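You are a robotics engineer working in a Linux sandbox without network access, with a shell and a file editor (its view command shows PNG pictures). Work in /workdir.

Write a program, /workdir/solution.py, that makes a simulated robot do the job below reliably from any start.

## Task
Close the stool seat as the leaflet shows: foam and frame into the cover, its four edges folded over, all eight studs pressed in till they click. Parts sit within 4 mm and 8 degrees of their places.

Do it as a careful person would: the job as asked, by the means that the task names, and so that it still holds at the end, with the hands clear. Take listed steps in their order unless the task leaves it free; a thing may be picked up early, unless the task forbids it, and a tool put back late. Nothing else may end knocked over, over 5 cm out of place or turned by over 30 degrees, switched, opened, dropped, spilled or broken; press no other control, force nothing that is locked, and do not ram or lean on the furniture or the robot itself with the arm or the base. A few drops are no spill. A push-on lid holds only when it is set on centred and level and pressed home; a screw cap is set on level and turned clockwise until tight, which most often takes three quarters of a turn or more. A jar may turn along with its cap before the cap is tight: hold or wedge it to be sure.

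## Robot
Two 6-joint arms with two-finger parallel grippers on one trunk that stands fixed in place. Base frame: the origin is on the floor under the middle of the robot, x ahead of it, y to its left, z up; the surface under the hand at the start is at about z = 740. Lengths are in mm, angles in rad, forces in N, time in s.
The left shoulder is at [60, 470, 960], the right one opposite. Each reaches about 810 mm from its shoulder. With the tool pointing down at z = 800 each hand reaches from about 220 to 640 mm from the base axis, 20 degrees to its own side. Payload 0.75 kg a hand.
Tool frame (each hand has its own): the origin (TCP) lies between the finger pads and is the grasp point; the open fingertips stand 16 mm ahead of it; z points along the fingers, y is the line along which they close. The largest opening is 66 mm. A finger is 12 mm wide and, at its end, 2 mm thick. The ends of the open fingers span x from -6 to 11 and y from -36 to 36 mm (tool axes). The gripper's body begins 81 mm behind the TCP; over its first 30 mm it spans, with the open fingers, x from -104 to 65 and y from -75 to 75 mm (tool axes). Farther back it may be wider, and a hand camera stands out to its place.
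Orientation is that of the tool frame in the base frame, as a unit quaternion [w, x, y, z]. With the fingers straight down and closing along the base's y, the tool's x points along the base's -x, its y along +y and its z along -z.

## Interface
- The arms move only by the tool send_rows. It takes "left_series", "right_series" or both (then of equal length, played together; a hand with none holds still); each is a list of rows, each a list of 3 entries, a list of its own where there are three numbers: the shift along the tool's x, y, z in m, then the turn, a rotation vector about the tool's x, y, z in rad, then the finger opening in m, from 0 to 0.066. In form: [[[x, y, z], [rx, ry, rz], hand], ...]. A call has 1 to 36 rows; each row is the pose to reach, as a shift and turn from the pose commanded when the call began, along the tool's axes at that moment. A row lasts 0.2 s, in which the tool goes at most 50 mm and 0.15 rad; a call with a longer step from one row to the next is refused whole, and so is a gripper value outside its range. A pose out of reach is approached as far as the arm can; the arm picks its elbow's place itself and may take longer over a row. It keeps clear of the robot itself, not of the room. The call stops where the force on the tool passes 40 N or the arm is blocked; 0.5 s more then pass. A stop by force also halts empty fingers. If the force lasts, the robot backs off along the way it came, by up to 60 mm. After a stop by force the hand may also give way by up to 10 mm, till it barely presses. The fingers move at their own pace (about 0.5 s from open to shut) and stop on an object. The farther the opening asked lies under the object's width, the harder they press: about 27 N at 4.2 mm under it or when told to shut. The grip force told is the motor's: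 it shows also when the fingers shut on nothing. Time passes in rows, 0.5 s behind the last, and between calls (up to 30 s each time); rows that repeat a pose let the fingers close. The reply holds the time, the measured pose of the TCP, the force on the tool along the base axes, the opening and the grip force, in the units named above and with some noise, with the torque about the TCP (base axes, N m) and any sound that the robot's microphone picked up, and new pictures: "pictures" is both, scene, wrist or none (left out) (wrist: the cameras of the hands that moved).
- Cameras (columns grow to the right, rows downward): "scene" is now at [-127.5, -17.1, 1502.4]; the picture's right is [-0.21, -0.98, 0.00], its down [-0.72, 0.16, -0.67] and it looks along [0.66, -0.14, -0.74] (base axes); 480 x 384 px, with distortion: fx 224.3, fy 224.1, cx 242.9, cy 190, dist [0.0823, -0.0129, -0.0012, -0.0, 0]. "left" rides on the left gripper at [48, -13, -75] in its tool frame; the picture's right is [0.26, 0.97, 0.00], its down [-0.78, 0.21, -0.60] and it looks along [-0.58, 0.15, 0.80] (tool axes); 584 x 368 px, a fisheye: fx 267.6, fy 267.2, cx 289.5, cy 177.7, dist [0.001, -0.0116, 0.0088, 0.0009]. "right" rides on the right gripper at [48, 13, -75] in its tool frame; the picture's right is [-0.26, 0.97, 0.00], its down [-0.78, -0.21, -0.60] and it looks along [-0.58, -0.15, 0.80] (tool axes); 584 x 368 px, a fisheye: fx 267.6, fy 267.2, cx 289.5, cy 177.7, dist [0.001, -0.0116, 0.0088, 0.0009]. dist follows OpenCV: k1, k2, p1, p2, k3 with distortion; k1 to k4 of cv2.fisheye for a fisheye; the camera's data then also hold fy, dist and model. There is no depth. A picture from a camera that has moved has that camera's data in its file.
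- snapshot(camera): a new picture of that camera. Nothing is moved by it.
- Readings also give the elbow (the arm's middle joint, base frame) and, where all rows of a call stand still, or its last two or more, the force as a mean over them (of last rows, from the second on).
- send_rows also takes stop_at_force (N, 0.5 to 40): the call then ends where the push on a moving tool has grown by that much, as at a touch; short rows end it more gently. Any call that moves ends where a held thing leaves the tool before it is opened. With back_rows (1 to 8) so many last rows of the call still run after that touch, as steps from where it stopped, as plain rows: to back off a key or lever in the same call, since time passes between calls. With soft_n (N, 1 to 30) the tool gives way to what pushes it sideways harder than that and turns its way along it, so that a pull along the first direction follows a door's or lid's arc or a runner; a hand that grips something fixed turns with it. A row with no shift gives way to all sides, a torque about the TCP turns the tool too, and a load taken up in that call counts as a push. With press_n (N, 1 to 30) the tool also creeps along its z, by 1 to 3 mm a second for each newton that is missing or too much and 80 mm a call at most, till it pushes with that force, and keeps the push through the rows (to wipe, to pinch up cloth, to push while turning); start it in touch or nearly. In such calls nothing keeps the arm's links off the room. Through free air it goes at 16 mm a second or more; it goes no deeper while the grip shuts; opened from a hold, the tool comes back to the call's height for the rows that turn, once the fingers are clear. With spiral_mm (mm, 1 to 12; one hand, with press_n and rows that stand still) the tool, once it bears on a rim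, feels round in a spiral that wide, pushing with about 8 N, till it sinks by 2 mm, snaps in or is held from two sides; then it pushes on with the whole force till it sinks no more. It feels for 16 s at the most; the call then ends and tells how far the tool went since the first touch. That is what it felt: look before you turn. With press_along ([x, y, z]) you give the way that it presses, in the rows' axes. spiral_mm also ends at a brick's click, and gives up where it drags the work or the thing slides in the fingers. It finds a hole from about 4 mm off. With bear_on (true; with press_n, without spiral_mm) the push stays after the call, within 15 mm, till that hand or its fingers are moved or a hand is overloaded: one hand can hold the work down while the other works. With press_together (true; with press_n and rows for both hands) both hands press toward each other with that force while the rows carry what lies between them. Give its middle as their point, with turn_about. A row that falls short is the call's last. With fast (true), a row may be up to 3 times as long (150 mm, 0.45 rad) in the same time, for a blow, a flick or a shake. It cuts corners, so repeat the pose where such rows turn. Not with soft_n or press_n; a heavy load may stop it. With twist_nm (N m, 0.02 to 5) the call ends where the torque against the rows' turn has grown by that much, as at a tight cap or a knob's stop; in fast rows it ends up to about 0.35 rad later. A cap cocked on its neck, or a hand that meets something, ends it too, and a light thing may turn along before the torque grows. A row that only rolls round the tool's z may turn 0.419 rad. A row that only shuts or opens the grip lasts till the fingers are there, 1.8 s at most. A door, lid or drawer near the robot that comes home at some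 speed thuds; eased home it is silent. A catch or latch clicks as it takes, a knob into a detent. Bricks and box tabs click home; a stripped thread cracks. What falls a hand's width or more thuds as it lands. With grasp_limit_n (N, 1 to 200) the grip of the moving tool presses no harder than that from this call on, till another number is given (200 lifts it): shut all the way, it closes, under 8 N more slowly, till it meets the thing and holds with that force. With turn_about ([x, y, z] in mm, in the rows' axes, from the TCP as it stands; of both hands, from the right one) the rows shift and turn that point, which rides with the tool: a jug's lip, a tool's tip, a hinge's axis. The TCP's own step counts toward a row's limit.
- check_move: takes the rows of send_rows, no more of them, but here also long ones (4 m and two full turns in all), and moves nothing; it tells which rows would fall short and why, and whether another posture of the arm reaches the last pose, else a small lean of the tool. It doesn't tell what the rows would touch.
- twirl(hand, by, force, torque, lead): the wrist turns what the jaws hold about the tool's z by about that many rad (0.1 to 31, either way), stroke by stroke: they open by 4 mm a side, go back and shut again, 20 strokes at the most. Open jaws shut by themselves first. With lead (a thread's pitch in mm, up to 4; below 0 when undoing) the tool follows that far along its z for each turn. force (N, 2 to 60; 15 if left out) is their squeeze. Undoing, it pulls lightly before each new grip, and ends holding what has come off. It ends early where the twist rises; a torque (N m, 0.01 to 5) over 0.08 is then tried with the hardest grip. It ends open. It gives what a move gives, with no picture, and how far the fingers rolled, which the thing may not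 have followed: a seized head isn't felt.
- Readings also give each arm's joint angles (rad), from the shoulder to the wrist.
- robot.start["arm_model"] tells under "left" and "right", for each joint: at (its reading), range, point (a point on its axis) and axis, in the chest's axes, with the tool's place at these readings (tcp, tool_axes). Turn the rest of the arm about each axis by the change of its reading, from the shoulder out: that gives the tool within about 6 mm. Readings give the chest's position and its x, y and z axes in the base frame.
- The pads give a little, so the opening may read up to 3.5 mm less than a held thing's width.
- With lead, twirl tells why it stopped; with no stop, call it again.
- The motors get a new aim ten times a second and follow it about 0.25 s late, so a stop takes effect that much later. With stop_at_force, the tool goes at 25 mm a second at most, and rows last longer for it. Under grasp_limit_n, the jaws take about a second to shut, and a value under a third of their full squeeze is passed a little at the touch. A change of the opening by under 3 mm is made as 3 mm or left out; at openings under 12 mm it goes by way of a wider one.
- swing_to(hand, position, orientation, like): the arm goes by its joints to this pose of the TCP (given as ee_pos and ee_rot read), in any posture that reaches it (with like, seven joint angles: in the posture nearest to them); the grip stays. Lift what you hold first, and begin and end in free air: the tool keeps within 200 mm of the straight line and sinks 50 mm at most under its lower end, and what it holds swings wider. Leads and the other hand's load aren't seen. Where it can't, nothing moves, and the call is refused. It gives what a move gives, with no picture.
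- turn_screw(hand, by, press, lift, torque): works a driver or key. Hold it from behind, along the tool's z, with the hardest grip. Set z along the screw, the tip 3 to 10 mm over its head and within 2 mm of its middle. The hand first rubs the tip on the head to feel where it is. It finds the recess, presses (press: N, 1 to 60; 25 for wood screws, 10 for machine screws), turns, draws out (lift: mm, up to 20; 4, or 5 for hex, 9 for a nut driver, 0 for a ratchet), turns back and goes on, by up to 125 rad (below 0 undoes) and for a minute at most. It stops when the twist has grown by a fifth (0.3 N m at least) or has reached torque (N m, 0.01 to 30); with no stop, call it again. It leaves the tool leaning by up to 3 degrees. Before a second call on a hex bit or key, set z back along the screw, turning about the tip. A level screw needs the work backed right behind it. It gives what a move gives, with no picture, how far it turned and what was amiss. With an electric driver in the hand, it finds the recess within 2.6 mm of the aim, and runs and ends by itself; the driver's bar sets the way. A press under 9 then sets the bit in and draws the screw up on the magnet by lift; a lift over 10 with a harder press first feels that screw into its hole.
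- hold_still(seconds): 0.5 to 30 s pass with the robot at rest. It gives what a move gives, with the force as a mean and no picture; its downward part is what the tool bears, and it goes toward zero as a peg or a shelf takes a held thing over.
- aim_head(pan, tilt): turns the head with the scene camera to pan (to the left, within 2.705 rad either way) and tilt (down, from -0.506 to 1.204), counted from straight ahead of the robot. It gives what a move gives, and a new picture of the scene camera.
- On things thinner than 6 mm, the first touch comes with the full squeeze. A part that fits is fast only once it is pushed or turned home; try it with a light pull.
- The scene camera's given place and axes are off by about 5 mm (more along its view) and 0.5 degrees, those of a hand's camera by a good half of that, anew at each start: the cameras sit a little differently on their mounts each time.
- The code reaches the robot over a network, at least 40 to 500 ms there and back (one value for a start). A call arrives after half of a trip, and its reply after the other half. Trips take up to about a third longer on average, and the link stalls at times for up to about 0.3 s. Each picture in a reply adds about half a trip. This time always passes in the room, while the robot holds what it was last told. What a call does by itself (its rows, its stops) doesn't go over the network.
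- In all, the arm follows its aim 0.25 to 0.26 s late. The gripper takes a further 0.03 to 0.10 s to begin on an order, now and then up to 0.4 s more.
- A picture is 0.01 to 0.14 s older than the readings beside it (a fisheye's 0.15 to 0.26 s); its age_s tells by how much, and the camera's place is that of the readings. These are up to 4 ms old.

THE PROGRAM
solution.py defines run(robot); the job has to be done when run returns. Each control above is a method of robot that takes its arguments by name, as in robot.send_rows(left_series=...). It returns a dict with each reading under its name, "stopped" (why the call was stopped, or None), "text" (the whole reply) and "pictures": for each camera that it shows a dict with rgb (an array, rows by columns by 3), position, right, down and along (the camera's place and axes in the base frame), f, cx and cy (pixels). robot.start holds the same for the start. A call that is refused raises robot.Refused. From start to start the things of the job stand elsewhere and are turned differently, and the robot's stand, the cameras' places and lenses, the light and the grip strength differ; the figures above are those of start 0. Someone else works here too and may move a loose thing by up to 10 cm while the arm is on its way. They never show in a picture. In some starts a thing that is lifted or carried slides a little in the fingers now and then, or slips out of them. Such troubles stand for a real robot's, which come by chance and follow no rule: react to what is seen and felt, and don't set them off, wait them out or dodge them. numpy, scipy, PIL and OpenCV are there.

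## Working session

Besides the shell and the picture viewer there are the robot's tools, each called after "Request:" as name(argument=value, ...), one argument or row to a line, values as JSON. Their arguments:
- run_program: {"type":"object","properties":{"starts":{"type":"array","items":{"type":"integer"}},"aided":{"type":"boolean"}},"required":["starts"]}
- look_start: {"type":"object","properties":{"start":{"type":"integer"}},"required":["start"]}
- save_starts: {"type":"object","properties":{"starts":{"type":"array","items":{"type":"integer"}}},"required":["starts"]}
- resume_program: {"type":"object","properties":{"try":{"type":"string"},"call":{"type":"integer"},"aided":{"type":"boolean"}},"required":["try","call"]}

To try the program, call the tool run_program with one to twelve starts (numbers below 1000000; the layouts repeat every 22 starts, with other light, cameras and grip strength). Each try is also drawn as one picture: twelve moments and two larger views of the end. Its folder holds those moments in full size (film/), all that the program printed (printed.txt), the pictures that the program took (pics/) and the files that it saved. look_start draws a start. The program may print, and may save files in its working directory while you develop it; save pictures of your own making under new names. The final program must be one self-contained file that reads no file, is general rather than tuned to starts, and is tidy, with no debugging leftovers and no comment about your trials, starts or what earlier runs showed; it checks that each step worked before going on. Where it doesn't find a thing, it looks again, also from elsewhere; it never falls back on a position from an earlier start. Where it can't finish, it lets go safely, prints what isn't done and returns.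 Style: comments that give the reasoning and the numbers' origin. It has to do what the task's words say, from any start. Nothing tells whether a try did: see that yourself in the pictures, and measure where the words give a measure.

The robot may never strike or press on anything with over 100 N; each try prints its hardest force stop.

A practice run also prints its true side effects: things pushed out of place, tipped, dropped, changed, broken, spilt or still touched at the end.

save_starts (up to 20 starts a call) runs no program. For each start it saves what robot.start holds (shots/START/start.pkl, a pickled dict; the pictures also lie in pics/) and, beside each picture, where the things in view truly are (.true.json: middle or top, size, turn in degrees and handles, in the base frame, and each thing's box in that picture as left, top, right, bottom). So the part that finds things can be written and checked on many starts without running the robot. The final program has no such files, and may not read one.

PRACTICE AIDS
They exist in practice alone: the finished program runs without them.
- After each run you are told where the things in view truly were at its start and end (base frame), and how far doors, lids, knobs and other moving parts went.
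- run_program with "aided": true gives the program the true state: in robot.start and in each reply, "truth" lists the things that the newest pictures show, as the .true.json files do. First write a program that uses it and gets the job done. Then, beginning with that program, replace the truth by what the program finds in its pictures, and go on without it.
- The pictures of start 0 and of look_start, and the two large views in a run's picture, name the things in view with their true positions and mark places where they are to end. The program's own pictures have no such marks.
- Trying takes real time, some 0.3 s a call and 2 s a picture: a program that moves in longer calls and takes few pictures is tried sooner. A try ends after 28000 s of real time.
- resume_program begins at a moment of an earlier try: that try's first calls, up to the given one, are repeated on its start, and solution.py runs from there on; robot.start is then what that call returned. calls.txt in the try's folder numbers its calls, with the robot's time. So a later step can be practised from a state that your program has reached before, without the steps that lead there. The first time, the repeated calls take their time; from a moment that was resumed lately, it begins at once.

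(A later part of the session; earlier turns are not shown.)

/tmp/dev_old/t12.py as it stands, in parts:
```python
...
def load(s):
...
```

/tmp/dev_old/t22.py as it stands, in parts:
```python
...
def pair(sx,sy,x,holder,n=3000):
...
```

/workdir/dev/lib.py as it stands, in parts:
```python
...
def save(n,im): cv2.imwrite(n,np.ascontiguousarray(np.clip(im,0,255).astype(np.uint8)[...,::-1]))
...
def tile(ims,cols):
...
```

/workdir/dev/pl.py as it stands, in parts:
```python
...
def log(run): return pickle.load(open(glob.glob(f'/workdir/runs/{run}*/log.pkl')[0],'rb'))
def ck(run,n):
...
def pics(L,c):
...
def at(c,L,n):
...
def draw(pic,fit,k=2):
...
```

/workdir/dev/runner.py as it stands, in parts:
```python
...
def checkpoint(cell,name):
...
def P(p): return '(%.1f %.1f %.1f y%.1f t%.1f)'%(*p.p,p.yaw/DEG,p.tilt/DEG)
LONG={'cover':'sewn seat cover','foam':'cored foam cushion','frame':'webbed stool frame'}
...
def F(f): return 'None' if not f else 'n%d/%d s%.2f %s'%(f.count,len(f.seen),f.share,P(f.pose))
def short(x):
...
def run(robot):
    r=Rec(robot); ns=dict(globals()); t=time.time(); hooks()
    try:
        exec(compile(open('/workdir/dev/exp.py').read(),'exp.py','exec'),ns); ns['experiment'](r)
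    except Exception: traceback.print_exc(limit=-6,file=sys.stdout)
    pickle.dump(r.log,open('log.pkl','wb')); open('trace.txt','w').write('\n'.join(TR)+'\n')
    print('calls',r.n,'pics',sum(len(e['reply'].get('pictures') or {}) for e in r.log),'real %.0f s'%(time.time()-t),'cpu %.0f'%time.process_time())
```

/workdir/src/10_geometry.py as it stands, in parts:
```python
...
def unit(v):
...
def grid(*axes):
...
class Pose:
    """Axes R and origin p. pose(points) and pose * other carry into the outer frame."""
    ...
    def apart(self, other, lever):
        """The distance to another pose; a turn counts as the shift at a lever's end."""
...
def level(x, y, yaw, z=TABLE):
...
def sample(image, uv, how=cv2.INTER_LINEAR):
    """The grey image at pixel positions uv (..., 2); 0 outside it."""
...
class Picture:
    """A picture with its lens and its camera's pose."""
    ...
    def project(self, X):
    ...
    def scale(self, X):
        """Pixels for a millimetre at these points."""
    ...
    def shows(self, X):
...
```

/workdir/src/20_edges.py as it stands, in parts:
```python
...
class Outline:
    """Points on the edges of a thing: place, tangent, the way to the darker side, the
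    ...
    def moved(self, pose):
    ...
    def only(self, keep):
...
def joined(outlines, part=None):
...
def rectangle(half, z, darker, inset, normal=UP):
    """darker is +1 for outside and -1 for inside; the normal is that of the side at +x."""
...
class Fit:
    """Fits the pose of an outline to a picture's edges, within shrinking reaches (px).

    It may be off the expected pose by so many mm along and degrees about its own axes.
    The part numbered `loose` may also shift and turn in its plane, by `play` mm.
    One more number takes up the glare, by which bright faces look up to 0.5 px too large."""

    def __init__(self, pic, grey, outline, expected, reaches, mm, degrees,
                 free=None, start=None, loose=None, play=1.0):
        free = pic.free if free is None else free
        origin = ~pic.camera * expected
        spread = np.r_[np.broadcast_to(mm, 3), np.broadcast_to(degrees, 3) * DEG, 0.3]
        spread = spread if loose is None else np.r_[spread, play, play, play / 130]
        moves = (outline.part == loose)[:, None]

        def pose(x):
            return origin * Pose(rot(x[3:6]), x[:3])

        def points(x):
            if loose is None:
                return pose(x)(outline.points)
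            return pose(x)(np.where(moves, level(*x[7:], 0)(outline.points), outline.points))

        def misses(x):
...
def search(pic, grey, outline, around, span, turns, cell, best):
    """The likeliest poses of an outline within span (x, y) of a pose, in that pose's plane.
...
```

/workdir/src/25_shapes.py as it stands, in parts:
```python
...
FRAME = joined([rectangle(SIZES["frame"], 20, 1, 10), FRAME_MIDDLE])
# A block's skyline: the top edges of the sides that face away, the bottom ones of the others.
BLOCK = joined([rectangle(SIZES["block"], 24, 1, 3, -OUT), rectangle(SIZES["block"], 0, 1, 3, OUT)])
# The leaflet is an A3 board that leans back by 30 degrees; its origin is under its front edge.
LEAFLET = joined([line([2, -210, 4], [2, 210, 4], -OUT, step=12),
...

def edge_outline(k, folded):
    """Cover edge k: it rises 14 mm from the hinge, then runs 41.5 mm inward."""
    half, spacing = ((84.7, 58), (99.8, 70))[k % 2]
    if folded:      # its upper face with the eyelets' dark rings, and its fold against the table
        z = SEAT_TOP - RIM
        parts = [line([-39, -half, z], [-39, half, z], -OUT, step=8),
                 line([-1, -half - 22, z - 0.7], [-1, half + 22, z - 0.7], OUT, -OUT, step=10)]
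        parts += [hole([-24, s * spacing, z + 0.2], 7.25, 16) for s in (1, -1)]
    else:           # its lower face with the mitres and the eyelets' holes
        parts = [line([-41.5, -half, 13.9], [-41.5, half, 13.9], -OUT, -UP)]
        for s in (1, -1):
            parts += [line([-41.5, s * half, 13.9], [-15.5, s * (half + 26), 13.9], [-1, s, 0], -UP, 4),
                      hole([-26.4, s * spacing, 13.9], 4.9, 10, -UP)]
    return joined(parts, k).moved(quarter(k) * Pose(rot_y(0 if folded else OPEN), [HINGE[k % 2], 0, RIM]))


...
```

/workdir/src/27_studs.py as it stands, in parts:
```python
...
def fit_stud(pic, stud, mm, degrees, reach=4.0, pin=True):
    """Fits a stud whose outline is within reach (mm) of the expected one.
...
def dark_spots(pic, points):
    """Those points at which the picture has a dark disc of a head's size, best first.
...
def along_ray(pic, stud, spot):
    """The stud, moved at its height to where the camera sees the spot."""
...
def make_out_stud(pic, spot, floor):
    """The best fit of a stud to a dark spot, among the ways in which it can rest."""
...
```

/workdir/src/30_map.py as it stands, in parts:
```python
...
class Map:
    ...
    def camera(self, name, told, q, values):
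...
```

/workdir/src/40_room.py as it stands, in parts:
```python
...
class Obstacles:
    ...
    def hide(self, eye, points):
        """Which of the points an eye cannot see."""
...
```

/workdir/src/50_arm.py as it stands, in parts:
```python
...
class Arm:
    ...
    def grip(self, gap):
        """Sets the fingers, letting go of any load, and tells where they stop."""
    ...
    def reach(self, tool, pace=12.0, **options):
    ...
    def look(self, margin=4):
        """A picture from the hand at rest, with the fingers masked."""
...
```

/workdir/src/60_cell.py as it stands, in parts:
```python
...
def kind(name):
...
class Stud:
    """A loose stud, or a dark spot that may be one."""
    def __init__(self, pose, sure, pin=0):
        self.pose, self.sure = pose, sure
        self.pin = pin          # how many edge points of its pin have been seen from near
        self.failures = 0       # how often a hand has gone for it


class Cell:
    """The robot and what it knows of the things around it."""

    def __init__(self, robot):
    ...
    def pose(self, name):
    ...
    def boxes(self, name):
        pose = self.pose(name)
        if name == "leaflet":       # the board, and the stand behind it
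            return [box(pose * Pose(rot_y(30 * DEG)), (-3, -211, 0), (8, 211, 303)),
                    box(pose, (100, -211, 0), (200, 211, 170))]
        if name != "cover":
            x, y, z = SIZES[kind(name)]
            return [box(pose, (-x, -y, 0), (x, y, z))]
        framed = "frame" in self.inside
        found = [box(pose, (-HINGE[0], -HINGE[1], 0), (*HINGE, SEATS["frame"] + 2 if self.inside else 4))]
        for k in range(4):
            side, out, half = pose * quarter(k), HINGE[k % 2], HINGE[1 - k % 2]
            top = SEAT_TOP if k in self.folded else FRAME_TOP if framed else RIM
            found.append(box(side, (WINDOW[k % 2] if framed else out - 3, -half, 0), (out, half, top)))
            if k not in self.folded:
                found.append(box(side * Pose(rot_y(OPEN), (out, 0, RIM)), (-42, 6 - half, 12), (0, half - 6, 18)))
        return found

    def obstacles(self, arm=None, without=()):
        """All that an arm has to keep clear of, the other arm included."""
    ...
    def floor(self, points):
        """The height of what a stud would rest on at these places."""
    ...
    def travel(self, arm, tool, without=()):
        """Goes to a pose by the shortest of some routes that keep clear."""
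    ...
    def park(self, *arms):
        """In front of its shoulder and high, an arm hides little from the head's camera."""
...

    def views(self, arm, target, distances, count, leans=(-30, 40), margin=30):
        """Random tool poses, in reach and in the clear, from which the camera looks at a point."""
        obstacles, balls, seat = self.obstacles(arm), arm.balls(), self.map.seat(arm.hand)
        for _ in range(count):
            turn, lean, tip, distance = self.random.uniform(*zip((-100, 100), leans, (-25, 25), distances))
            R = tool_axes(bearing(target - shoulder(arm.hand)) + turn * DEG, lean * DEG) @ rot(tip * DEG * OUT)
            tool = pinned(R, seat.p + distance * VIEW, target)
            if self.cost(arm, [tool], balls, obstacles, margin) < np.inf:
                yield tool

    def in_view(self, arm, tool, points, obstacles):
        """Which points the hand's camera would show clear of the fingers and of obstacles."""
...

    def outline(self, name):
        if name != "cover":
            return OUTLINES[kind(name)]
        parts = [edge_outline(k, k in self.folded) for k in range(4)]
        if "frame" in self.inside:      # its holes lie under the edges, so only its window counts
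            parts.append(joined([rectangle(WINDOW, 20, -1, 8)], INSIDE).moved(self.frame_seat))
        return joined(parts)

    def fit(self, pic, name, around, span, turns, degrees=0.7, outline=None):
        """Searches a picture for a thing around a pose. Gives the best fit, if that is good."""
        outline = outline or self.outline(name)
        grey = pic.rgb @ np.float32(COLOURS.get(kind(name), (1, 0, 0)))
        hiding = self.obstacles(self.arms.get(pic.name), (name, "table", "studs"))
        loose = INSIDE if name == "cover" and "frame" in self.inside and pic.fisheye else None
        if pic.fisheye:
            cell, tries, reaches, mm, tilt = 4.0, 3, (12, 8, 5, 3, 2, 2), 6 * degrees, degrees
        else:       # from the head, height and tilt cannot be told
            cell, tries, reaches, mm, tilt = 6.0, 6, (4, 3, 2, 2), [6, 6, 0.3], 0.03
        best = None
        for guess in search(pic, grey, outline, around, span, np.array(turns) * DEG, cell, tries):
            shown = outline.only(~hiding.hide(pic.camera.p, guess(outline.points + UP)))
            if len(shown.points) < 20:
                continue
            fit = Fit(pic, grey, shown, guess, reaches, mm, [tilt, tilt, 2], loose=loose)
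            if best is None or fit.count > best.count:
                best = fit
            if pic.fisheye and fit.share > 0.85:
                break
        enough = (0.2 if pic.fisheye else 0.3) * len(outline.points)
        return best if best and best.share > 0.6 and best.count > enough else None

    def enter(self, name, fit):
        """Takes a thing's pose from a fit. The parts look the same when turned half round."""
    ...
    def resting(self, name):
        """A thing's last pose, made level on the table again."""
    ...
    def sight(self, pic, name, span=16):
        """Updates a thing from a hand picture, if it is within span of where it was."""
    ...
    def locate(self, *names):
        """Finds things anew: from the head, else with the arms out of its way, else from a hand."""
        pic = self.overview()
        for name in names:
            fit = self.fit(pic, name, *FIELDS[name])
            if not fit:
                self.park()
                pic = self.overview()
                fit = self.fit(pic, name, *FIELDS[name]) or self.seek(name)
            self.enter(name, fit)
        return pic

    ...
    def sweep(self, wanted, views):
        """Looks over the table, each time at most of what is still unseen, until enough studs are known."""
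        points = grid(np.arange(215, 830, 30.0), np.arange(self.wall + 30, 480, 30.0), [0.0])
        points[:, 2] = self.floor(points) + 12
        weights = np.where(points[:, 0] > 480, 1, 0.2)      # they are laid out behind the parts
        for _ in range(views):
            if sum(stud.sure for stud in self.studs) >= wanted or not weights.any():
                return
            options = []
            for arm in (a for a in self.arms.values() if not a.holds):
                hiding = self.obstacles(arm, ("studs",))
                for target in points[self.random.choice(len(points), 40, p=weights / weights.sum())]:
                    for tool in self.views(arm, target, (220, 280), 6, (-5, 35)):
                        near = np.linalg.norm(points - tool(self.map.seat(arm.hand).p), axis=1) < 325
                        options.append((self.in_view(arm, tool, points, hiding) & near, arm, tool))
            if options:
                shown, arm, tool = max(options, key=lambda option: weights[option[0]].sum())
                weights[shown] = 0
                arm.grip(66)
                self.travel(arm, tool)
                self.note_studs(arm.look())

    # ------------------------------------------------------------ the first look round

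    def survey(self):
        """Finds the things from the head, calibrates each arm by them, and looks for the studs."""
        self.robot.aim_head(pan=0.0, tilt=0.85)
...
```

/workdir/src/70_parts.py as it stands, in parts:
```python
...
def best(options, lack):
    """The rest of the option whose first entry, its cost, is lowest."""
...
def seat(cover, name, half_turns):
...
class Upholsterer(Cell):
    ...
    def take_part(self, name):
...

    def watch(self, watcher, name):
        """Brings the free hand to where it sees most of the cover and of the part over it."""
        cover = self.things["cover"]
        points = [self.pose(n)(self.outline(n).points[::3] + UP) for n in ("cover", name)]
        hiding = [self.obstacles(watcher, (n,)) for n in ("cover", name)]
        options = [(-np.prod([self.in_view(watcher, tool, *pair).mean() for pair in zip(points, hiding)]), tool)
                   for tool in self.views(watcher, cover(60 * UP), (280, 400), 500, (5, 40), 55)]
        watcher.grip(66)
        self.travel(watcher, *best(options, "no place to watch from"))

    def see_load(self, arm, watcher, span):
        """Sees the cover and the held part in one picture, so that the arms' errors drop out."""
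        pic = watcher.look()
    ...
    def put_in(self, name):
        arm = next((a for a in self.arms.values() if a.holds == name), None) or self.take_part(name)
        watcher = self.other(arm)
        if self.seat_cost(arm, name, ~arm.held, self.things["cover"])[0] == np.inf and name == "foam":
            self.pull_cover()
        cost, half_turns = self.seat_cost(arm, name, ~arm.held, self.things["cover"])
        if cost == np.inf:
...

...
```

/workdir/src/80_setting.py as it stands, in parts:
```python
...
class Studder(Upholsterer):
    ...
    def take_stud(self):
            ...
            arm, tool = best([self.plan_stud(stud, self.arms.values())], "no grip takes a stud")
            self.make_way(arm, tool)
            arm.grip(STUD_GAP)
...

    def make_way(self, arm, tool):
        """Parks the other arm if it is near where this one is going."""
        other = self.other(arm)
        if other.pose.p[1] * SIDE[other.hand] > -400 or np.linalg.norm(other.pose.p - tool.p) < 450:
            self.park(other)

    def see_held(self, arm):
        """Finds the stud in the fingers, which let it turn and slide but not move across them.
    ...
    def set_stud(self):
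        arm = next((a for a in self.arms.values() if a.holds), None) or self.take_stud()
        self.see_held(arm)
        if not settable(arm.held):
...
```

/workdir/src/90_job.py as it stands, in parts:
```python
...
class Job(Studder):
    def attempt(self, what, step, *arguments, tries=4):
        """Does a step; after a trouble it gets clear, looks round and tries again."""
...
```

```bash
cd /workdir; cut -c1-220 runs/040_start3/trace.txt; python3 - <<'E'
import sys; sys.path.insert(0,'dev')
from pl import *
print([(n,p.name,p.tag) for n,p in pics('040',None).items()][-12:])
E
```

```text
   0 checkpoint 0000
   0 survey
   1   grip -> right 66 66.0 at [ 354.59 -216.09 1034.91] F[0.5 0.1 0. ]
   3   grip -> left 66 66.0 at [ 369.99  654.11 1022.7 ] F[ 0.2 -0.3  0. ]
   6   locate -> cover(392.2 -53.6 739.9 y79.2 t0.0)T(394 -57 764 y-101 t0) foam(361.1 265.0 739.8 y-4.3 t0.0)T(360 262 760 y-4 t0) frame(343.3 -410.4 739.8 y177.8 t0.0)T(344 -415 750 y-2 t0) leaflet(636.4 -18.7 739.9 y-
   6   see_room -> wall -614 leaflet(636.4 -18.7 739.9 y-4.5 t0.0) block left(557.4 302.2 740.0 y89.8 t0.0) block right(554.3 -359.2 740.0 y89.7 t0.0)
   7   locate -> cover(392.2 -53.6 739.9 y79.2 t0.0)T(394 -57 764 y-101 t0) foam(361.2 265.0 739.8 y-4.3 t0.0)T(360 262 760 y-4 t0) frame(343.3 -410.4 739.8 y177.8 t0.0)T(344 -415 750 y-2 t0)
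   7   calibrate right .
  25   locate -> cover(396.2 -57.6 740.1 y79.3 t0.0)T(394 -57 764 y-101 t0) foam(365.1 261.6 739.9 y175.8 t0.0)T(360 262 760 y-4 t0) frame(347.5 -414.9 740.0 y177.8 t0.0)T(344 -415 750 y-2 t0)
  25   calibrate left .
  43   locate -> cover(395.8 -57.7 740.1 y79.2 t0.0)T(394 -57 764 y-101 t0) foam(365.0 261.6 739.9 y175.7 t0.0)T(360 262 760 y-4 t0) frame(346.7 -414.8 739.9 y177.7 t0.0)T(344 -415 750 y-2 t0)
  44   locate -> cover(395.8 -57.6 740.1 y79.2 t0.0)T(394 -57 764 y-101 t0) foam(365.0 261.6 739.9 y175.7 t0.0)T(360 262 760 y-4 t0) frame(346.7 -414.8 739.9 y177.7 t0.0)T(344 -415 750 y-2 t0) leaflet(640.9 -22.7 739.9 y
  44   see_room -> wall -622 leaflet(640.9 -22.7 739.9 y-4.5 t0.0) block left(561.7 298.8 740.0 y89.8 t0.0) block right(558.1 -365.1 740.0 y89.8 t0.0)
  44   sweep 8 6
  44     grip -> left 66 66.0 at [325.85 440.37 995.14] F[-0.3 -0.1 -6.8]
  46     note_studs -> 4 known; (693 217 764 t2 p0) (619 212 762 t0 p8) (619 290 763 t2 p5) (560 154 761 t1 p7)
  46     grip -> right 66 66.0 at [ 326.82 -439.96  994.09] F[ 0.9  0.3 -6.4]
  48     note_studs -> 6 known; (623 -356 761 t0 p5) (609 -290 760 t1 p4)
  48     grip -> right 66 66.0 at [ 585.65 -373.12  841.03] F[-9.8 -4.   2.7]
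  50     note_studs -> 6 known; (608 -291 760 t1 p4)
  50     grip -> left 66 66.0 at [534.48 275.5  861.12] F[-10.1   3.    1.4]
  52     note_studs -> 6 known; 
  52     grip -> right 66 66.0 at [ 562.02 -291.83  869.15] F[-11.4  -1.7   0.7]
  54     note_studs -> 6 known; 
  54     grip -> left 66 66.0 at [598.58 334.97 845.19] F[-13.5   6.7   0.2]
  57     note_studs -> 7 known; ?(554 32 755 t0 p0)
  57 checkpoint 0057
  57 put_in foam
  57   take_part foam
  58     locate -> foam(365.0 261.6 739.9 y175.7 t0.0)T(360 262 760 y-4 t0) cover(395.7 -57.7 740.1 y79.2 t0.0)T(394 -57 764 y-101 t0)
  59     grip -> left 48 47.9 at [567.44 100.21 873.86] F[ 2.9 -0.9  3.5]
  62     sight -> foam n107/218 s0.99 (365.0 262.3 740.3 y175.6 t0.6)T(360 262 760 y-4 t0)
  67     sight -> foam n77/218 s1.00 (364.7 262.3 740.5 y175.8 t0.5)T(360 262 760 y-4 t0)
  72     grip -> left 0 26.2 at [365.73 271.74 761.72] F[ 2.  -2.5  7.5]
  75   watch right foam
  75     grip -> right 66 66.0 at [ 689.43 -418.09  883.61] F[16.7  2.7 -1.2]
  77     sight -> cover n87/146 s0.88 (395.5 -59.6 738.1 y79.5 t0.5)T(394 -57 764 y-101 t0)
  77   see_load -> NoneT(392 -56 857 y-100 t1) rel(2.9 1.2 102.7 y0.2 t1.0) F[ 2.7 -5.5  4. ]
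  77 TROUBLE in put_in the foam does not show in the hand
  77 recover
  82   locate -> cover(395.8 -57.5 740.1 y79.2 t0.0)T(394 -57 764 y-101 t0) frame(346.7 -414.8 739.9 y177.7 t0.0)T(344 -415 750 y-2 t0)
  82 checkpoint 0082
  82 put_in foam
  83   watch right foam
  83     grip -> right 66 66.0 at [ 329.4  -440.67  994.04] F[8.2 1.7 2.5]
  85     sight -> cover n75/165 s1.00 (395.4 -58.8 738.8 y79.4 t0.3)T(394 -57 764 y-101 t0)
  85   see_load -> NoneT(392 -58 858 y-101 t1) rel(1.3 1.9 100.0 y-0.4 t0.3) F[-4.9 10.2  0.1]
  85 TROUBLE in put_in the foam does not show in the hand
[(46, 'left', 'survey/sweep'), (48, 'right', 'survey/sweep'), (50, 'right', 'survey/sweep'), (52, 'left', 'survey/sweep'), (54, 'right', 'survey/sweep'), (57, 'left', 'survey/sweep'), (58, 'scene', 'put_in/take_part/locate'), (62, 'left', 'put_in/take_part'), (67, 'left', 'put_in/take_part'), (77, 'right', 'put_in/see_load'), (82, 'scene', 'recover/locate'), (85, 'right', 'put_in/see_load')]
```

```bash
cd /workdir/dev; python3 pl.py 040 3 1 46 48 50 52 54 57 67 77 85
```

```text
(no output)
```

View /workdir/view/a.png

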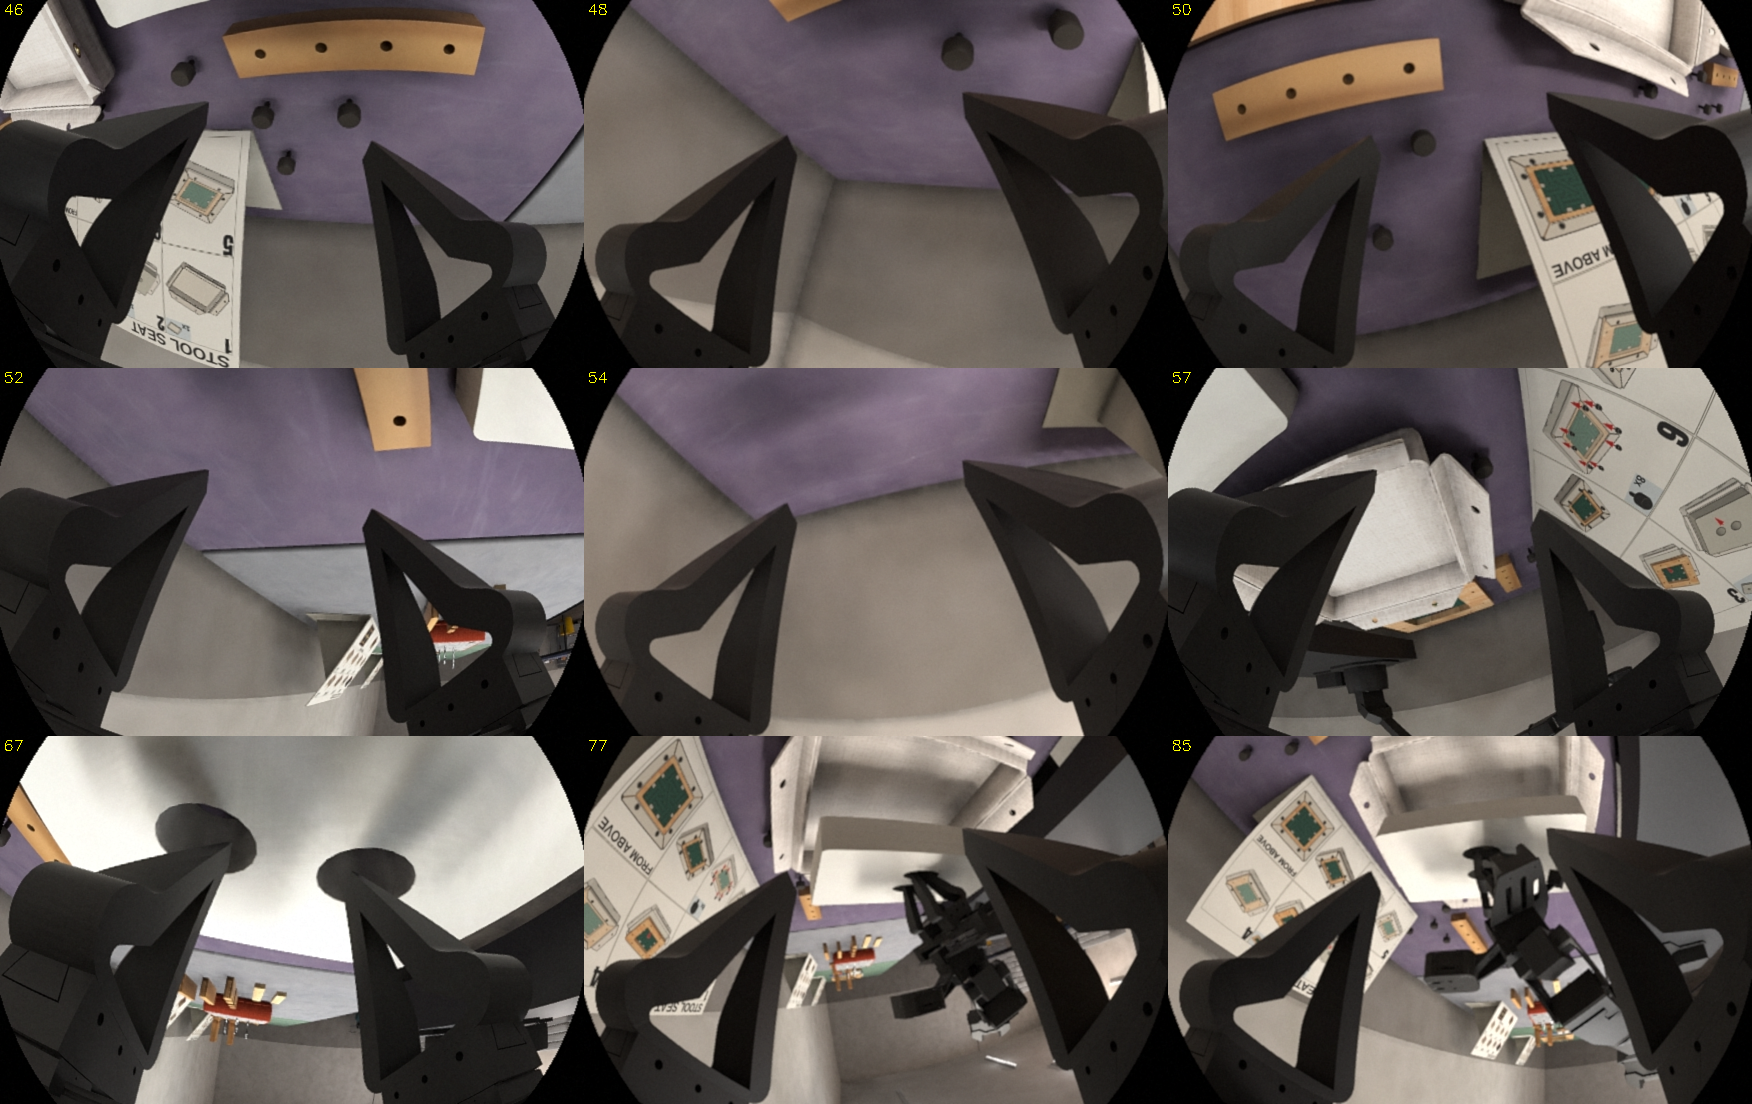

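```bash
cd /workdir/dev; cat > t1.py <<'E'
from pl import *
L=log('040'); c=ck('040',82); ps=pics(L,c); ims=[]
for n in (77,85):
    at(c,L,n); pic=ps[n]; name='foam'; outline=c.outline(name); grey=pic.rgb[...,0]; hiding=c.obstacles(c.arms[pic.name],(name,'table','studs'))
    g=c.pose(name)
    gs=search(pic,grey,outline,g,(30,30),np.arange(-6,7,3)*DEG,4.,3)
    for guess in [g]+gs:
        shown=outline.only(~hiding.hide(pic.camera.p,guess(outline.points+UP)))
        f=Fit(pic,grey,shown,guess,(12,8,5,3,2,2),9,[1.5,1.5,2]); print(n,P(guess),F(f),f.seen.sum())
        if guess is g or guess is gs[0]: ims.append(draw(pic,f,2)[:500,300:1000])
save('../view/a.png',tile(ims,2))
E
python3 t1.py
```

```text
77 (393.9 -55.3 837.5 y79.6 t0.8) n38/180 s0.25 (395.2 -66.5 843.0 y80.4 t1.7) 151
77 (396.1 -43.5 837.7 y76.6 t0.8) n38/181 s0.28 (395.0 -33.8 834.9 y80.3 t1.5) 135
77 (393.2 -59.2 837.5 y76.6 t0.8) n36/183 s0.23 (395.8 -64.3 842.2 y80.3 t1.9) 155
77 (398.9 -27.7 837.8 y79.6 t0.8) n41/177 s0.31 (396.4 -30.3 836.1 y80.4 t1.9) 133
85 (394.1 -58.1 838.4 y79.1 t0.4) n45/171 s0.32 (386.3 -59.3 850.0 y79.5 t1.0) 140
85 (394.8 -33.8 838.5 y82.1 t0.4) n42/154 s0.35 (390.3 -39.5 848.6 y79.6 t1.4) 121
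85 (381.0 -84.1 838.3 y76.1 t0.4) n53/177 s0.42 (380.5 -93.1 851.5 y79.6 t0.5) 127
85 (388.8 -85.6 838.3 y85.1 t0.4) n37/180 s0.27 (394.5 -81.7 831.0 y81.6 t3.7) 135
```

View /workdir/view/a.png

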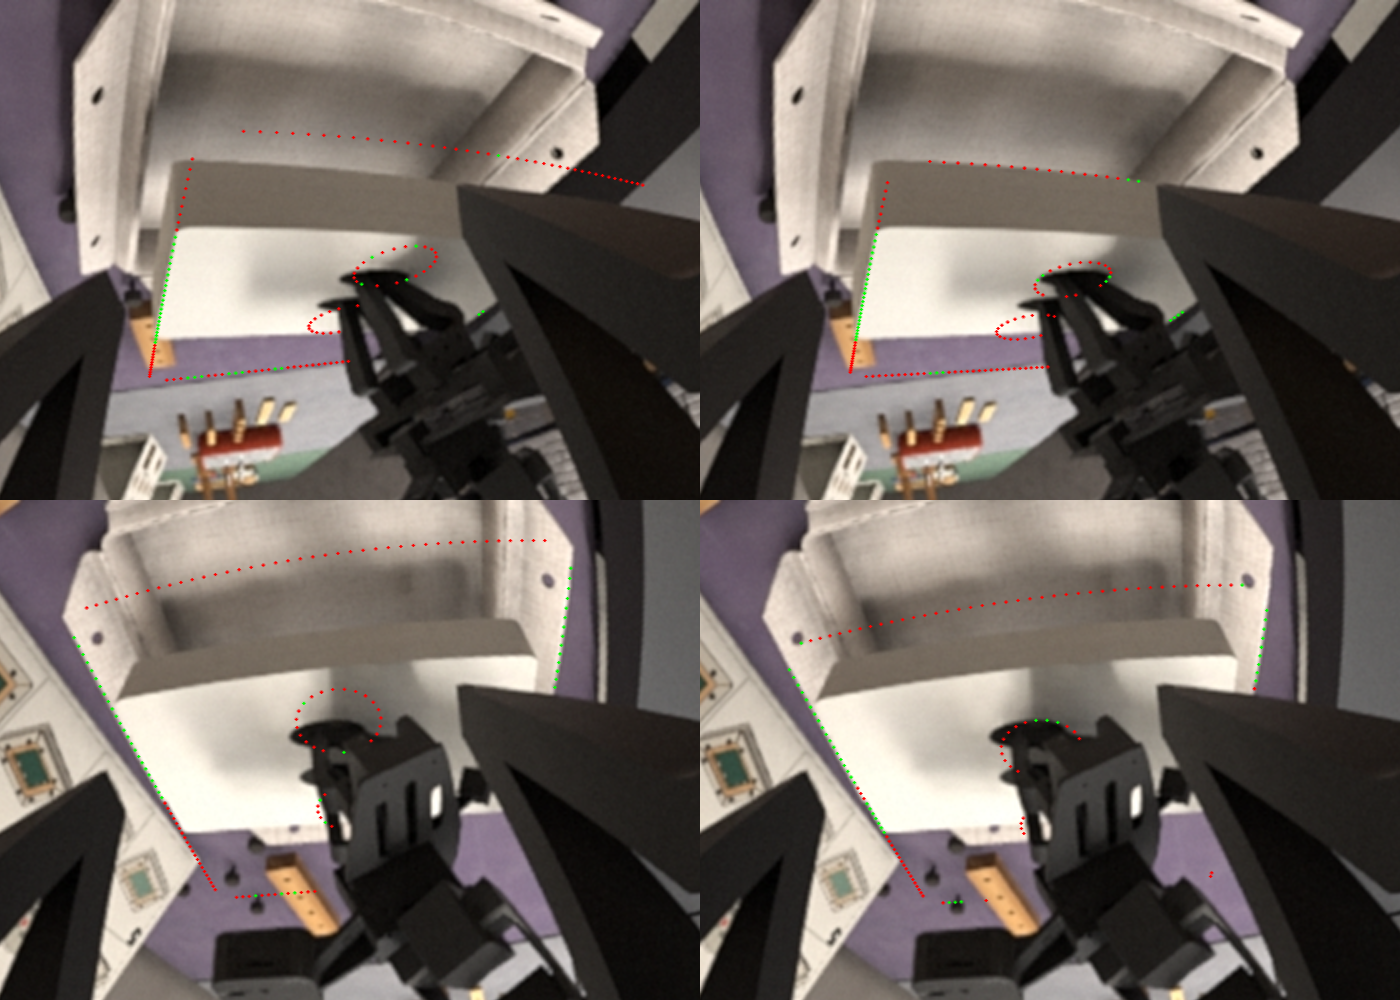

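```bash
cd /workdir/dev; cat > t1.py <<'E'
from pl import *
L=log('040'); c=ck('040',82); ps=pics(L,c); ims=[]
print([(e['n'],e['reply'].get('left_finger_gap'),e['reply'].get('left_grasp_force')) for e in L if e['n']>=71 and 'left_finger_gap' in e['reply']])
for n in (77,85):
    at(c,L,n); pic=ps[n]; name='foam'; grey=pic.rgb[...,0]; hiding=c.obstacles(c.arms[pic.name],(name,'table','studs'))
    g=c.pose(name); fs=[]
    for s in np.arange(0.4,0.8,0.04):
        o=FOAM; outline=Outline(o.points*[s,1,1],unit(o.tangents*[s,1,1]),o.darker,o.normals)
        shown=outline.only(~hiding.hide(pic.camera.p,g(outline.points+UP)))
        f=Fit(pic,grey,shown,g,(12,8,5,3,2,2),3,[1.5,1.5,2]); print(n,'%.2f'%s,F(f),f.seen.sum()); fs.append(f)
    ims.append(draw(pic,max(fs,key=lambda f:f.count),2)[:500,300:1000])
save('../view/a.png',tile(ims,2))
E
python3 t1.py
```

```text
[(71, 47.9, 0.0), (72, 26.2, 24.8), (73, 17.0, 24.7), (74, 14.8, 25.0), (75, 14.8, 24.7), (76, 14.8, 25.1), (77, 14.8, 24.9), (78, 14.8, 25.1), (79, 14.8, 24.9), (80, 14.8, 24.8), (81, 14.8, 25.0), (83, 14.8, 25.0), (84, 14.8, 25.1), (85, 14.8, 25.6)]
77 0.40 n106/184 s0.79 (393.3 -52.7 834.8 y78.3 t6.4) 135
77 0.44 n120/185 s0.88 (392.8 -54.5 835.6 y79.0 t3.6) 136
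77 0.48 n125/185 s0.92 (391.9 -55.2 835.5 y79.9 t1.2) 136
77 0.52 n123/185 s0.90 (391.5 -55.3 835.3 y80.6 t1.9) 136
77 0.56 n108/184 s0.79 (391.9 -54.7 835.3 y80.9 t3.2) 136
77 0.60 n106/184 s0.78 (392.5 -53.5 835.1 y81.1 t4.3) 136
77 0.64 n106/186 s0.76 (392.9 -52.1 834.7 y81.3 t5.3) 139
77 0.68 n103/182 s0.76 (393.3 -50.7 834.4 y81.5 t6.3) 135
77 0.72 n92/181 s0.70 (390.3 -51.5 832.0 y82.0 t7.2) 132
77 0.76 n87/179 s0.66 (390.4 -51.7 831.9 y82.2 t7.9) 131
85 0.40 n68/171 s0.51 (391.2 -64.0 843.4 y83.1 t4.9) 134
85 0.44 n97/172 s0.73 (393.5 -61.5 840.7 y79.6 t4.8) 133
85 0.48 n110/170 s0.84 (394.4 -61.7 838.0 y78.9 t0.4) 131
85 0.52 n114/171 s0.86 (395.1 -61.1 836.2 y78.1 t3.7) 132
85 0.56 n78/171 s0.59 (392.6 -58.7 840.3 y78.1 t4.0) 132
85 0.60 n87/174 s0.65 (389.0 -57.8 845.0 y77.5 t5.2) 133
85 0.64 n58/177 s0.41 (393.7 -63.7 840.1 y79.7 t1.0) 141
85 0.68 n71/177 s0.50 (394.6 -61.9 837.8 y79.0 t2.2) 142
85 0.72 n68/175 s0.49 (395.9 -59.7 835.1 y77.6 t4.8) 140
85 0.76 n54/174 s0.39 (389.0 -56.4 846.1 y78.6 t3.2) 137
```

```bash
cd /workdir/dev; cat > t1.py <<'E'
from pl import *
import lib
for s in range(20):
    S=pickle.load(open(f'/workdir/shots/{s}/start.pkl','rb')); R=types.SimpleNamespace(start=S)
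    c=Job(R); p=Picture('scene',S['pictures']['scene']); TT=json.load(open(f'/workdir/shots/{s}/pics/000_scene.true.json'))['things']; T_={t['name']:t for t in TT}
    f=c.fit(p,'cover',*FIELDS['cover']); 
    if not f: continue
    e=f.pose.p[:2]-T_[LONG['cover']]['centre'][:2]; c.enter('cover',f); out=[]
    for t in TT:
        if 'block' not in t['name']: continue
        n='block left' if t['centre'][1]>0 else 'block right'
        for o in (BLOCK,rectangle(SIZES['block'],24,1,3)):
            g=c.fit(p,n,*FIELDS[n],outline=o); out.append('--' if not g else '%s %.2f'%(np.round(g.pose.p[:2]-t['centre'][:2]-1.15*e),g.share))
    print(s,out,[t['size'] for t in TT if 'block' in t['name']][:1])
L=log('040'); c=ck('040',82); ps=pics(L,c)
for n,b in ((46,'block left'),(50,'block right'),(52,'block left')):
    at(c,L,n)
    for o in (BLOCK,rectangle(SIZES['block'],24,1,3)): print(n,F(c.fit(ps[n],b,c.resting(b),(24,24),range(-6,7,3),outline=o)))
E
python3 t1.py
```

```text
0 [] []
1 ['[-146.  -65.] 0.89', '[1. 2.] 0.94', '[12. -0.] 1.00', '[ 1. -3.] 1.00'] [[180.0, 40.0, 24.0]]
2 ['[11.  1.] 0.99', '[-0. -2.] 1.00', '[16. -8.] 0.92', '[ 4. -2.] 1.00'] [[180.0, 40.0, 24.0]]
3 ['[-86. -32.] 0.86', '[-1.  1.] 1.00'] [[180.0, 40.0, 24.0]]
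4 ['[15. -1.] 0.93', '[ 4. -0.] 1.00'] [[180.0, 40.0, 24.0]]
5 ['[14. -5.] 0.88', '[ 3. -0.] 1.00', '[13. 10.] 0.95', '[2. 2.] 0.94'] [[180.0, 40.0, 24.0]]
6 ['[16. -7.] 1.00', '[ 5. -1.] 1.00', '[11. -1.] 0.97', '[-0.  1.] 1.00'] [[180.0, 40.0, 24.0]]
7 ['[3. 0.] 0.94', '[2. 2.] 0.96', '[3. 2.] 0.94', '[ 2. -1.] 1.00'] [[180.0, 40.0, 24.0]]
8 ['[20. -2.] 0.91', '[ 7. -2.] 1.00'] [[180.0, 40.0, 24.0]]
9 ['--', '[ 3. -6.] 0.82', '[-147. -111.] 0.85', '[-84. -36.] 0.83'] [[180.0, 40.0, 24.0]]
10 ['[19.  1.] 0.91', '[8. 2.] 1.00', '[10. -3.] 0.93', '[-1. -1.] 1.00'] [[180.0, 40.0, 24.0]]
11 ['[-154.  -71.] 0.89', '[2. 1.] 0.97'] [[180.0, 40.0, 24.0]]
12 ['[-177.  124.] 0.83', '[3. 2.] 0.93'] [[180.0, 40.0, 24.0]]
13 ['[14. -9.] 0.93', '[ 3. -3.] 1.00', '[13.  2.] 0.94', '[ 1. -1.] 1.00'] [[180.0, 40.0, 24.0]]
14 ['[13. -5.] 0.94', '[ 2. -4.] 1.00', '[18.  2.] 0.92', '[7. 3.] 1.00'] [[180.0, 40.0, 24.0]]
15 ['[13. -5.] 0.93', '[1. 0.] 1.00'] [[180.0, 40.0, 24.0]]
16 ['[8. 1.] 0.94', '[-3.  3.] 1.00'] [[180.0, 40.0, 24.0]]
17 ['[17. -0.] 0.92', '[ 6. -0.] 1.00'] [[180.0, 40.0, 24.0]]
18 ['[13. -7.] 0.92', '[2. 0.] 1.00'] [[180.0, 40.0, 24.0]]
19 ['[-182. -136.] 0.90', '[-5. -1.] 0.87'] [[180.0, 40.0, 24.0]]
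46 n66/144 s0.92 (571.9 279.2 712.8 y89.6 t0.6)
46 n72/72 s1.00 (550.5 298.0 742.2 y89.9 t0.3)
50 n42/144 s1.00 (547.6 -360.7 738.7 y90.2 t0.1)
50 n72/72 s1.00 (547.6 -360.7 738.4 y90.1 t0.4)
52 None
52 n27/72 s1.00 (550.9 297.8 741.2 y90.0 t0.3)
```

```bash
cd /workdir; cat > dev/ed.py <<'E'
def ed(f,*pairs):
    import glob
    p=glob.glob('/workdir/src/%s*'%f)[0]; s=open(p).read()
    for a,b in zip(pairs[::2],pairs[1::2]):
        assert s.count(a)==1,(f,s.count(a),a[:80]); s=s.replace(a,b)
    open(p,'w').write(s)
def edf(f,name,new):
    "replaces a whole def"
    import glob,re
    p=glob.glob('/workdir/src/%s*'%f)[0]; L=open(p).read().split('\n')
    i=[k for k,l in enumerate(L) if re.match(r'\s*def %s\('%name,l)]; assert len(i)==1,(name,i); i=i[0]
    ind=len(L[i])-len(L[i].lstrip()); j=i+1
    while j<len(L) and (not L[j].strip() or len(L[j])-len(L[j].lstrip())>ind): j+=1
    while not L[j-1].strip(): j-=1
    if not new.strip(): 
        while j<len(L) and not L[j].strip() and j<len(L)-2: j+=1
        L[i:j]=[]
    else: L[i:j]=new.strip('\n').split('\n')
    open(p,'w').write('\n'.join(L))
E
python3 - <<'E'
import sys; sys.path.insert(0,'dev')
from ed import *
ed('20','''    The part numbered `loose` may also shift and turn in its plane, by `play` mm.
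''','''    A warp (points, part, *values) may also change its shape, by values of the sizes in `play`.
''','free=None, start=None, loose=None, play=1.0):','free=None, start=None, warp=None, play=()):',
'''* DEG, 0.3]
        spread = spread if loose is None else np.r_[spread, play, play, play / 130]
        moves = (outline.part == loose)[:, None]
''','''* DEG, 0.3, play]
''','''            if loose is None:
                return pose(x)(outline.points)
            return pose(x)(np.where(moves, level(*x[7:], 0)(outline.points), outline.points))
''','''            return pose(x)(warp(outline.points, outline.part, *x[7:]) if warp else outline.points)
''')
ed('25','''# A block's skyline: the top edges of the sides that face away, the bottom ones of the others.
BLOCK = joined([rectangle(SIZES["block"], 24, 1, 3, -OUT), rectangle(SIZES["block"], 0, 1, 3, OUT)])
''','''BLOCK = rectangle(SIZES["block"], 24, 1, 3)
''','''

def edge_outline(''','''

def frame_shifted(points, part, x, y, turn):
    return np.where((part == INSIDE)[:, None], level(x, y, turn, 0)(points), points)


def squashed(points, part, share):
    return points * [1 - share, 1, 1]


def edge_outline(''')
edf('60','outline','''
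    def outline(self, name):
        holder = self.holder(name)
        if name == "foam" and holder:   # all of it shrinks with the 28 mm bridge that the fingers squeeze
            return Outline(squashed(FOAM.points, None, 1 - (holder.width - 1) / 28), *FOAM.vectors[1:])
        if name != "cover":
            return OUTLINES[kind(name)]
        parts = [edge_outline(k, k in self.folded) for k in range(4)]
        if "frame" in self.inside:      # its holes lie under the edges, so only its window counts
            parts.append(joined([rectangle(WINDOW, 20, -1, 8)], INSIDE).moved(self.frame_seat))
        return joined(parts)
''')
edf('60','pose','''
    def holder(self, name):
        return next((arm for arm in self.arms.values() if arm.holds == name), None)

    def pose(self, name):
        arm = self.holder(name)
        return arm.pose * arm.held if arm else self.things[name]
''')
ed('60','''        loose = INSIDE if name == "cover" and "frame" in self.inside and pic.fisheye else None
''','''        shape = {}
        if name == "cover" and "frame" in self.inside and pic.fisheye:
            shape = dict(warp=frame_shifted, play=[1, 1, 0.5 * DEG])
        elif name == "foam" and self.holder(name):
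            shape = dict(warp=squashed, play=[0.05])
''','[tilt, tilt, 2], loose=loose)','[tilt, tilt, 2], **shape)',
'''            x, y, z = SIZES[kind(name)]
''','''            x, y, z = SIZES[kind(name)]
''',
'''            fit = self.fit(pic, name, *FIELDS[name])
            if fit:
                self.enter(name, fit)
        ys =''','''            fit = self.fit(pic, name, *FIELDS[name])
            if fit and fit.share > 0.85:
                self.enter(name, fit)
        ys =''')
edf('60','note_studs','''
    def plain(self, pic, points, reach):
        """Whether a stud's head at each point would show whole in a hand picture, and within reach."""
        uv, rim = pic.project(points)[:, None], 11 * pic.scale(points)[:, None, None] * RING
        shown = sample(pic.free, uv + rim, cv2.INTER_NEAREST).all(1) & (pic.f[0] < reach * pic.scale(points))
        shown[shown] = ~self.obstacles(self.arms[pic.name], ("studs",)).hide(pic.camera.p, points[shown])
        return shown

    def note_studs(self, pic, reach=340):
        """Replaces what is known of the studs and their blocks by what a hand picture shows."""
        for name in self.things:
            if kind(name) == "block" and pic.shows(self.things[name](BLOCK.points)).mean() > 0.3:
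                self.sight(pic, name)
        points = grid(np.arange(190, 860, 2.0), np.arange(self.wall + 10, 500, 2.0), [0.0])
        points = points[np.linalg.norm(points[:, :2] - pic.camera.p[:2], axis=1) < reach]
        points[:, 2] = self.floor(points) + 15
        seated = self.things["cover"](HOLES[sorted(self.filled)] + SUNK * UP)
        found = []
        for spot, share in itertools.islice(dark_spots(pic, points[pic.shows(points)]), 25):
            if not self.plain(pic, spot[None], reach)[0] or (cdist([spot], seated) < 16).any():
                continue
            fit, pin = make_out_stud(pic, spot, spot[2] - 15), 0
            for old in self.studs:      # what was seen of its pin before holds, if it fits as well
                if old.pin and np.linalg.norm(old.pose.p - fit.pose.p) < 18:
                    again = fit_stud(pic, along_ray(pic, old.pose, fit.pose.p), 4, [3, 3, 0.01])
                    if again.score > fit.score - 3:
                        fit, pin = again, old.pin
            if fit.score > 22:
                pin = max(pin, (fit.good & (fit.part == 1)).sum() * (pic.scale(spot) > 1))
                found.append((fit.score, Stud(fit.pose, True, pin)))
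            elif share > 0.7:
                found.append((0, Stud(Pose(p=spot), False)))
        new = []
        for _, stud in sorted(found, key=lambda pair: -pair[0]):
            if not stud.among(new):
                new.append(stud)
                stud.failures = max((old.failures for old in stud.among(self.studs)), default=0)
        self.studs = new + [old for old in self.studs
                            if not old.among(new) and not self.plain(pic, old.pose.p[None], reach)[0]]
        return new
''')
ed('60','''        self.failures = 0       # how often a hand has gone for it
''','''        self.failures = 0       # how often a hand has gone for it

    def among(self, studs):
        """Those that are the same as this one: two heads are at least 17 mm apart."""
        return [stud for stud in studs if np.linalg.norm(stud.pose.p - self.pose.p) < 15]
''','''                        near = np.linalg.norm(points - tool(self.map.seat(arm.hand).p), axis=1) < 325
''','''                        near = np.linalg.norm(points - tool(self.map.seat(arm.hand).p), axis=1) < 300
''','''                weights[shown] = 0
                arm.grip(66)
                self.travel(arm, tool)
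                self.note_studs(arm.look())
''','''                arm.grip(66)
                self.make_way(arm, tool)
                self.travel(arm, tool)
                pic = arm.look()
                self.note_studs(pic)
                weights[shown] *= 0.3
                weights[self.plain(pic, points, 300)] = 0
''','''    def views(self, arm,''','''    def make_way(self, arm, tool):
        """Parks the other arm if it is near the middle, or near where this one is going."""
        other = self.other(arm)
        if other.pose.p[1] * SIDE[other.hand] > -150 or np.linalg.norm(other.pose.p - tool.p) < 450:
            self.park(other)

    def views(self, arm,''')
edf('80','make_way','')
edf('70','watch','''
    def watch(self, watcher, name):
        """Brings the free hand to where it sees most of the cover and of the part over it, steeply."""
        middle, eye = self.things["cover"](60 * UP), self.map.seat(watcher.hand).p
        points = [self.pose(n)(self.outline(n).points[::3] + UP) for n in ("cover", name)]
        hiding = [self.obstacles(watcher, ("cover", name))] * 2
        options = [(-np.prod([self.in_view(watcher, tool, *pair).mean() for pair in zip(points, hiding)])
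                    * unit(tool(eye) - middle)[2] ** 2, tool)
                   for tool in self.views(watcher, middle, (280, 420), 900, (-10, 30), 50)]
        watcher.grip(66)
        self.travel(watcher, *best(options, "no place to watch from"))
''')
ed('70','''        arm = next((a for a in self.arms.values() if a.holds == name), None) or self.take_part(name)
''','''        arm = self.holder(name) or self.take_part(name)
''','''        hiding = [self.obstacles(watcher, ("cover", name))] * 2
        options = [(-np.prod([self.in_view(watcher, tool, *pair).mean() for pair in zip(points, hiding)])
''','''        hiding = self.obstacles(watcher, ("cover", name))
        options = [(-np.prod([self.in_view(watcher, tool, p, hiding).mean() for p in points])
''')
ed('80','''        arm = next((a for a in self.arms.values() if a.holds), None) or self.take_stud()
''','''        arm = self.holder("stud") or self.take_stud()
''')
E
sed -i 's/except Exception: traceback.print_exc(limit=-6,file=sys.stdout)/except Trouble as e: print("GAVE UP",e)\n    except Exception: traceback.print_exc(limit=-4,file=sys.stdout)/' dev/runner.py
cat > dev/exp.py <<'E'
def experiment(robot):
    c=Job(robot); robot.cell=c
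    c.attempt('survey',c.survey,tries=1)
    for name in 'foam','frame': c.attempt(name,c.put_in,name,tries=2)
    for k in 1,3,0,2: c.attempt('fold',c.fold,k,tries=2)
    checkpoint(c,'%04d'%robot.n)
E
cd dev; cat > t1.py <<'E'
from pl import *
L=log('040'); c=ck('040',82); ps=pics(L,c); ims=[]
for n in (77,85):
    at(c,L,n); f=c.fit(ps[n],'foam',c.pose('foam'),(8,8),range(-6,7,3),1.5); print(F(f),f.x[7:])
c.robot=types.SimpleNamespace(); c.arms['right'].grip=lambda g:0
c.travel=lambda a,t: print(P(t),t(c.map.seat('right').p))
c.watch(c.arms['right'],'foam')
for s in c.studs: s.failures=0
at(c,L,46); print([short(s) for s in c.note_studs(ps[46])],P(c.things['block left']))
E
python3 t1.py
```

```text
n125/186 s0.91 (391.8 -55.5 835.6 y80.1 t1.1) [0.01]
n113/165 s0.80 (394.9 -61.3 837.0 y78.2 t2.0) [-0.01]
(324.7 -207.6 1069.4 y-121.2 t164.6) [ 284.07 -254.07 1126.45]
['stud(693.5 217.3 763.6 y159.4 t1.7) sure=True pin=0', 'stud(618.4 212.6 763.3 y149.6 t0.5) sure=True pin=8', 'stud(618.6 290.3 763.2 y174.9 t1.7) sure=True pin=5', 'stud(559.4 154.3 762.0 y123.0 t1.3) sure=True pin=7'] (550.5 298.0 742.2 y89.9 t0.3)
```

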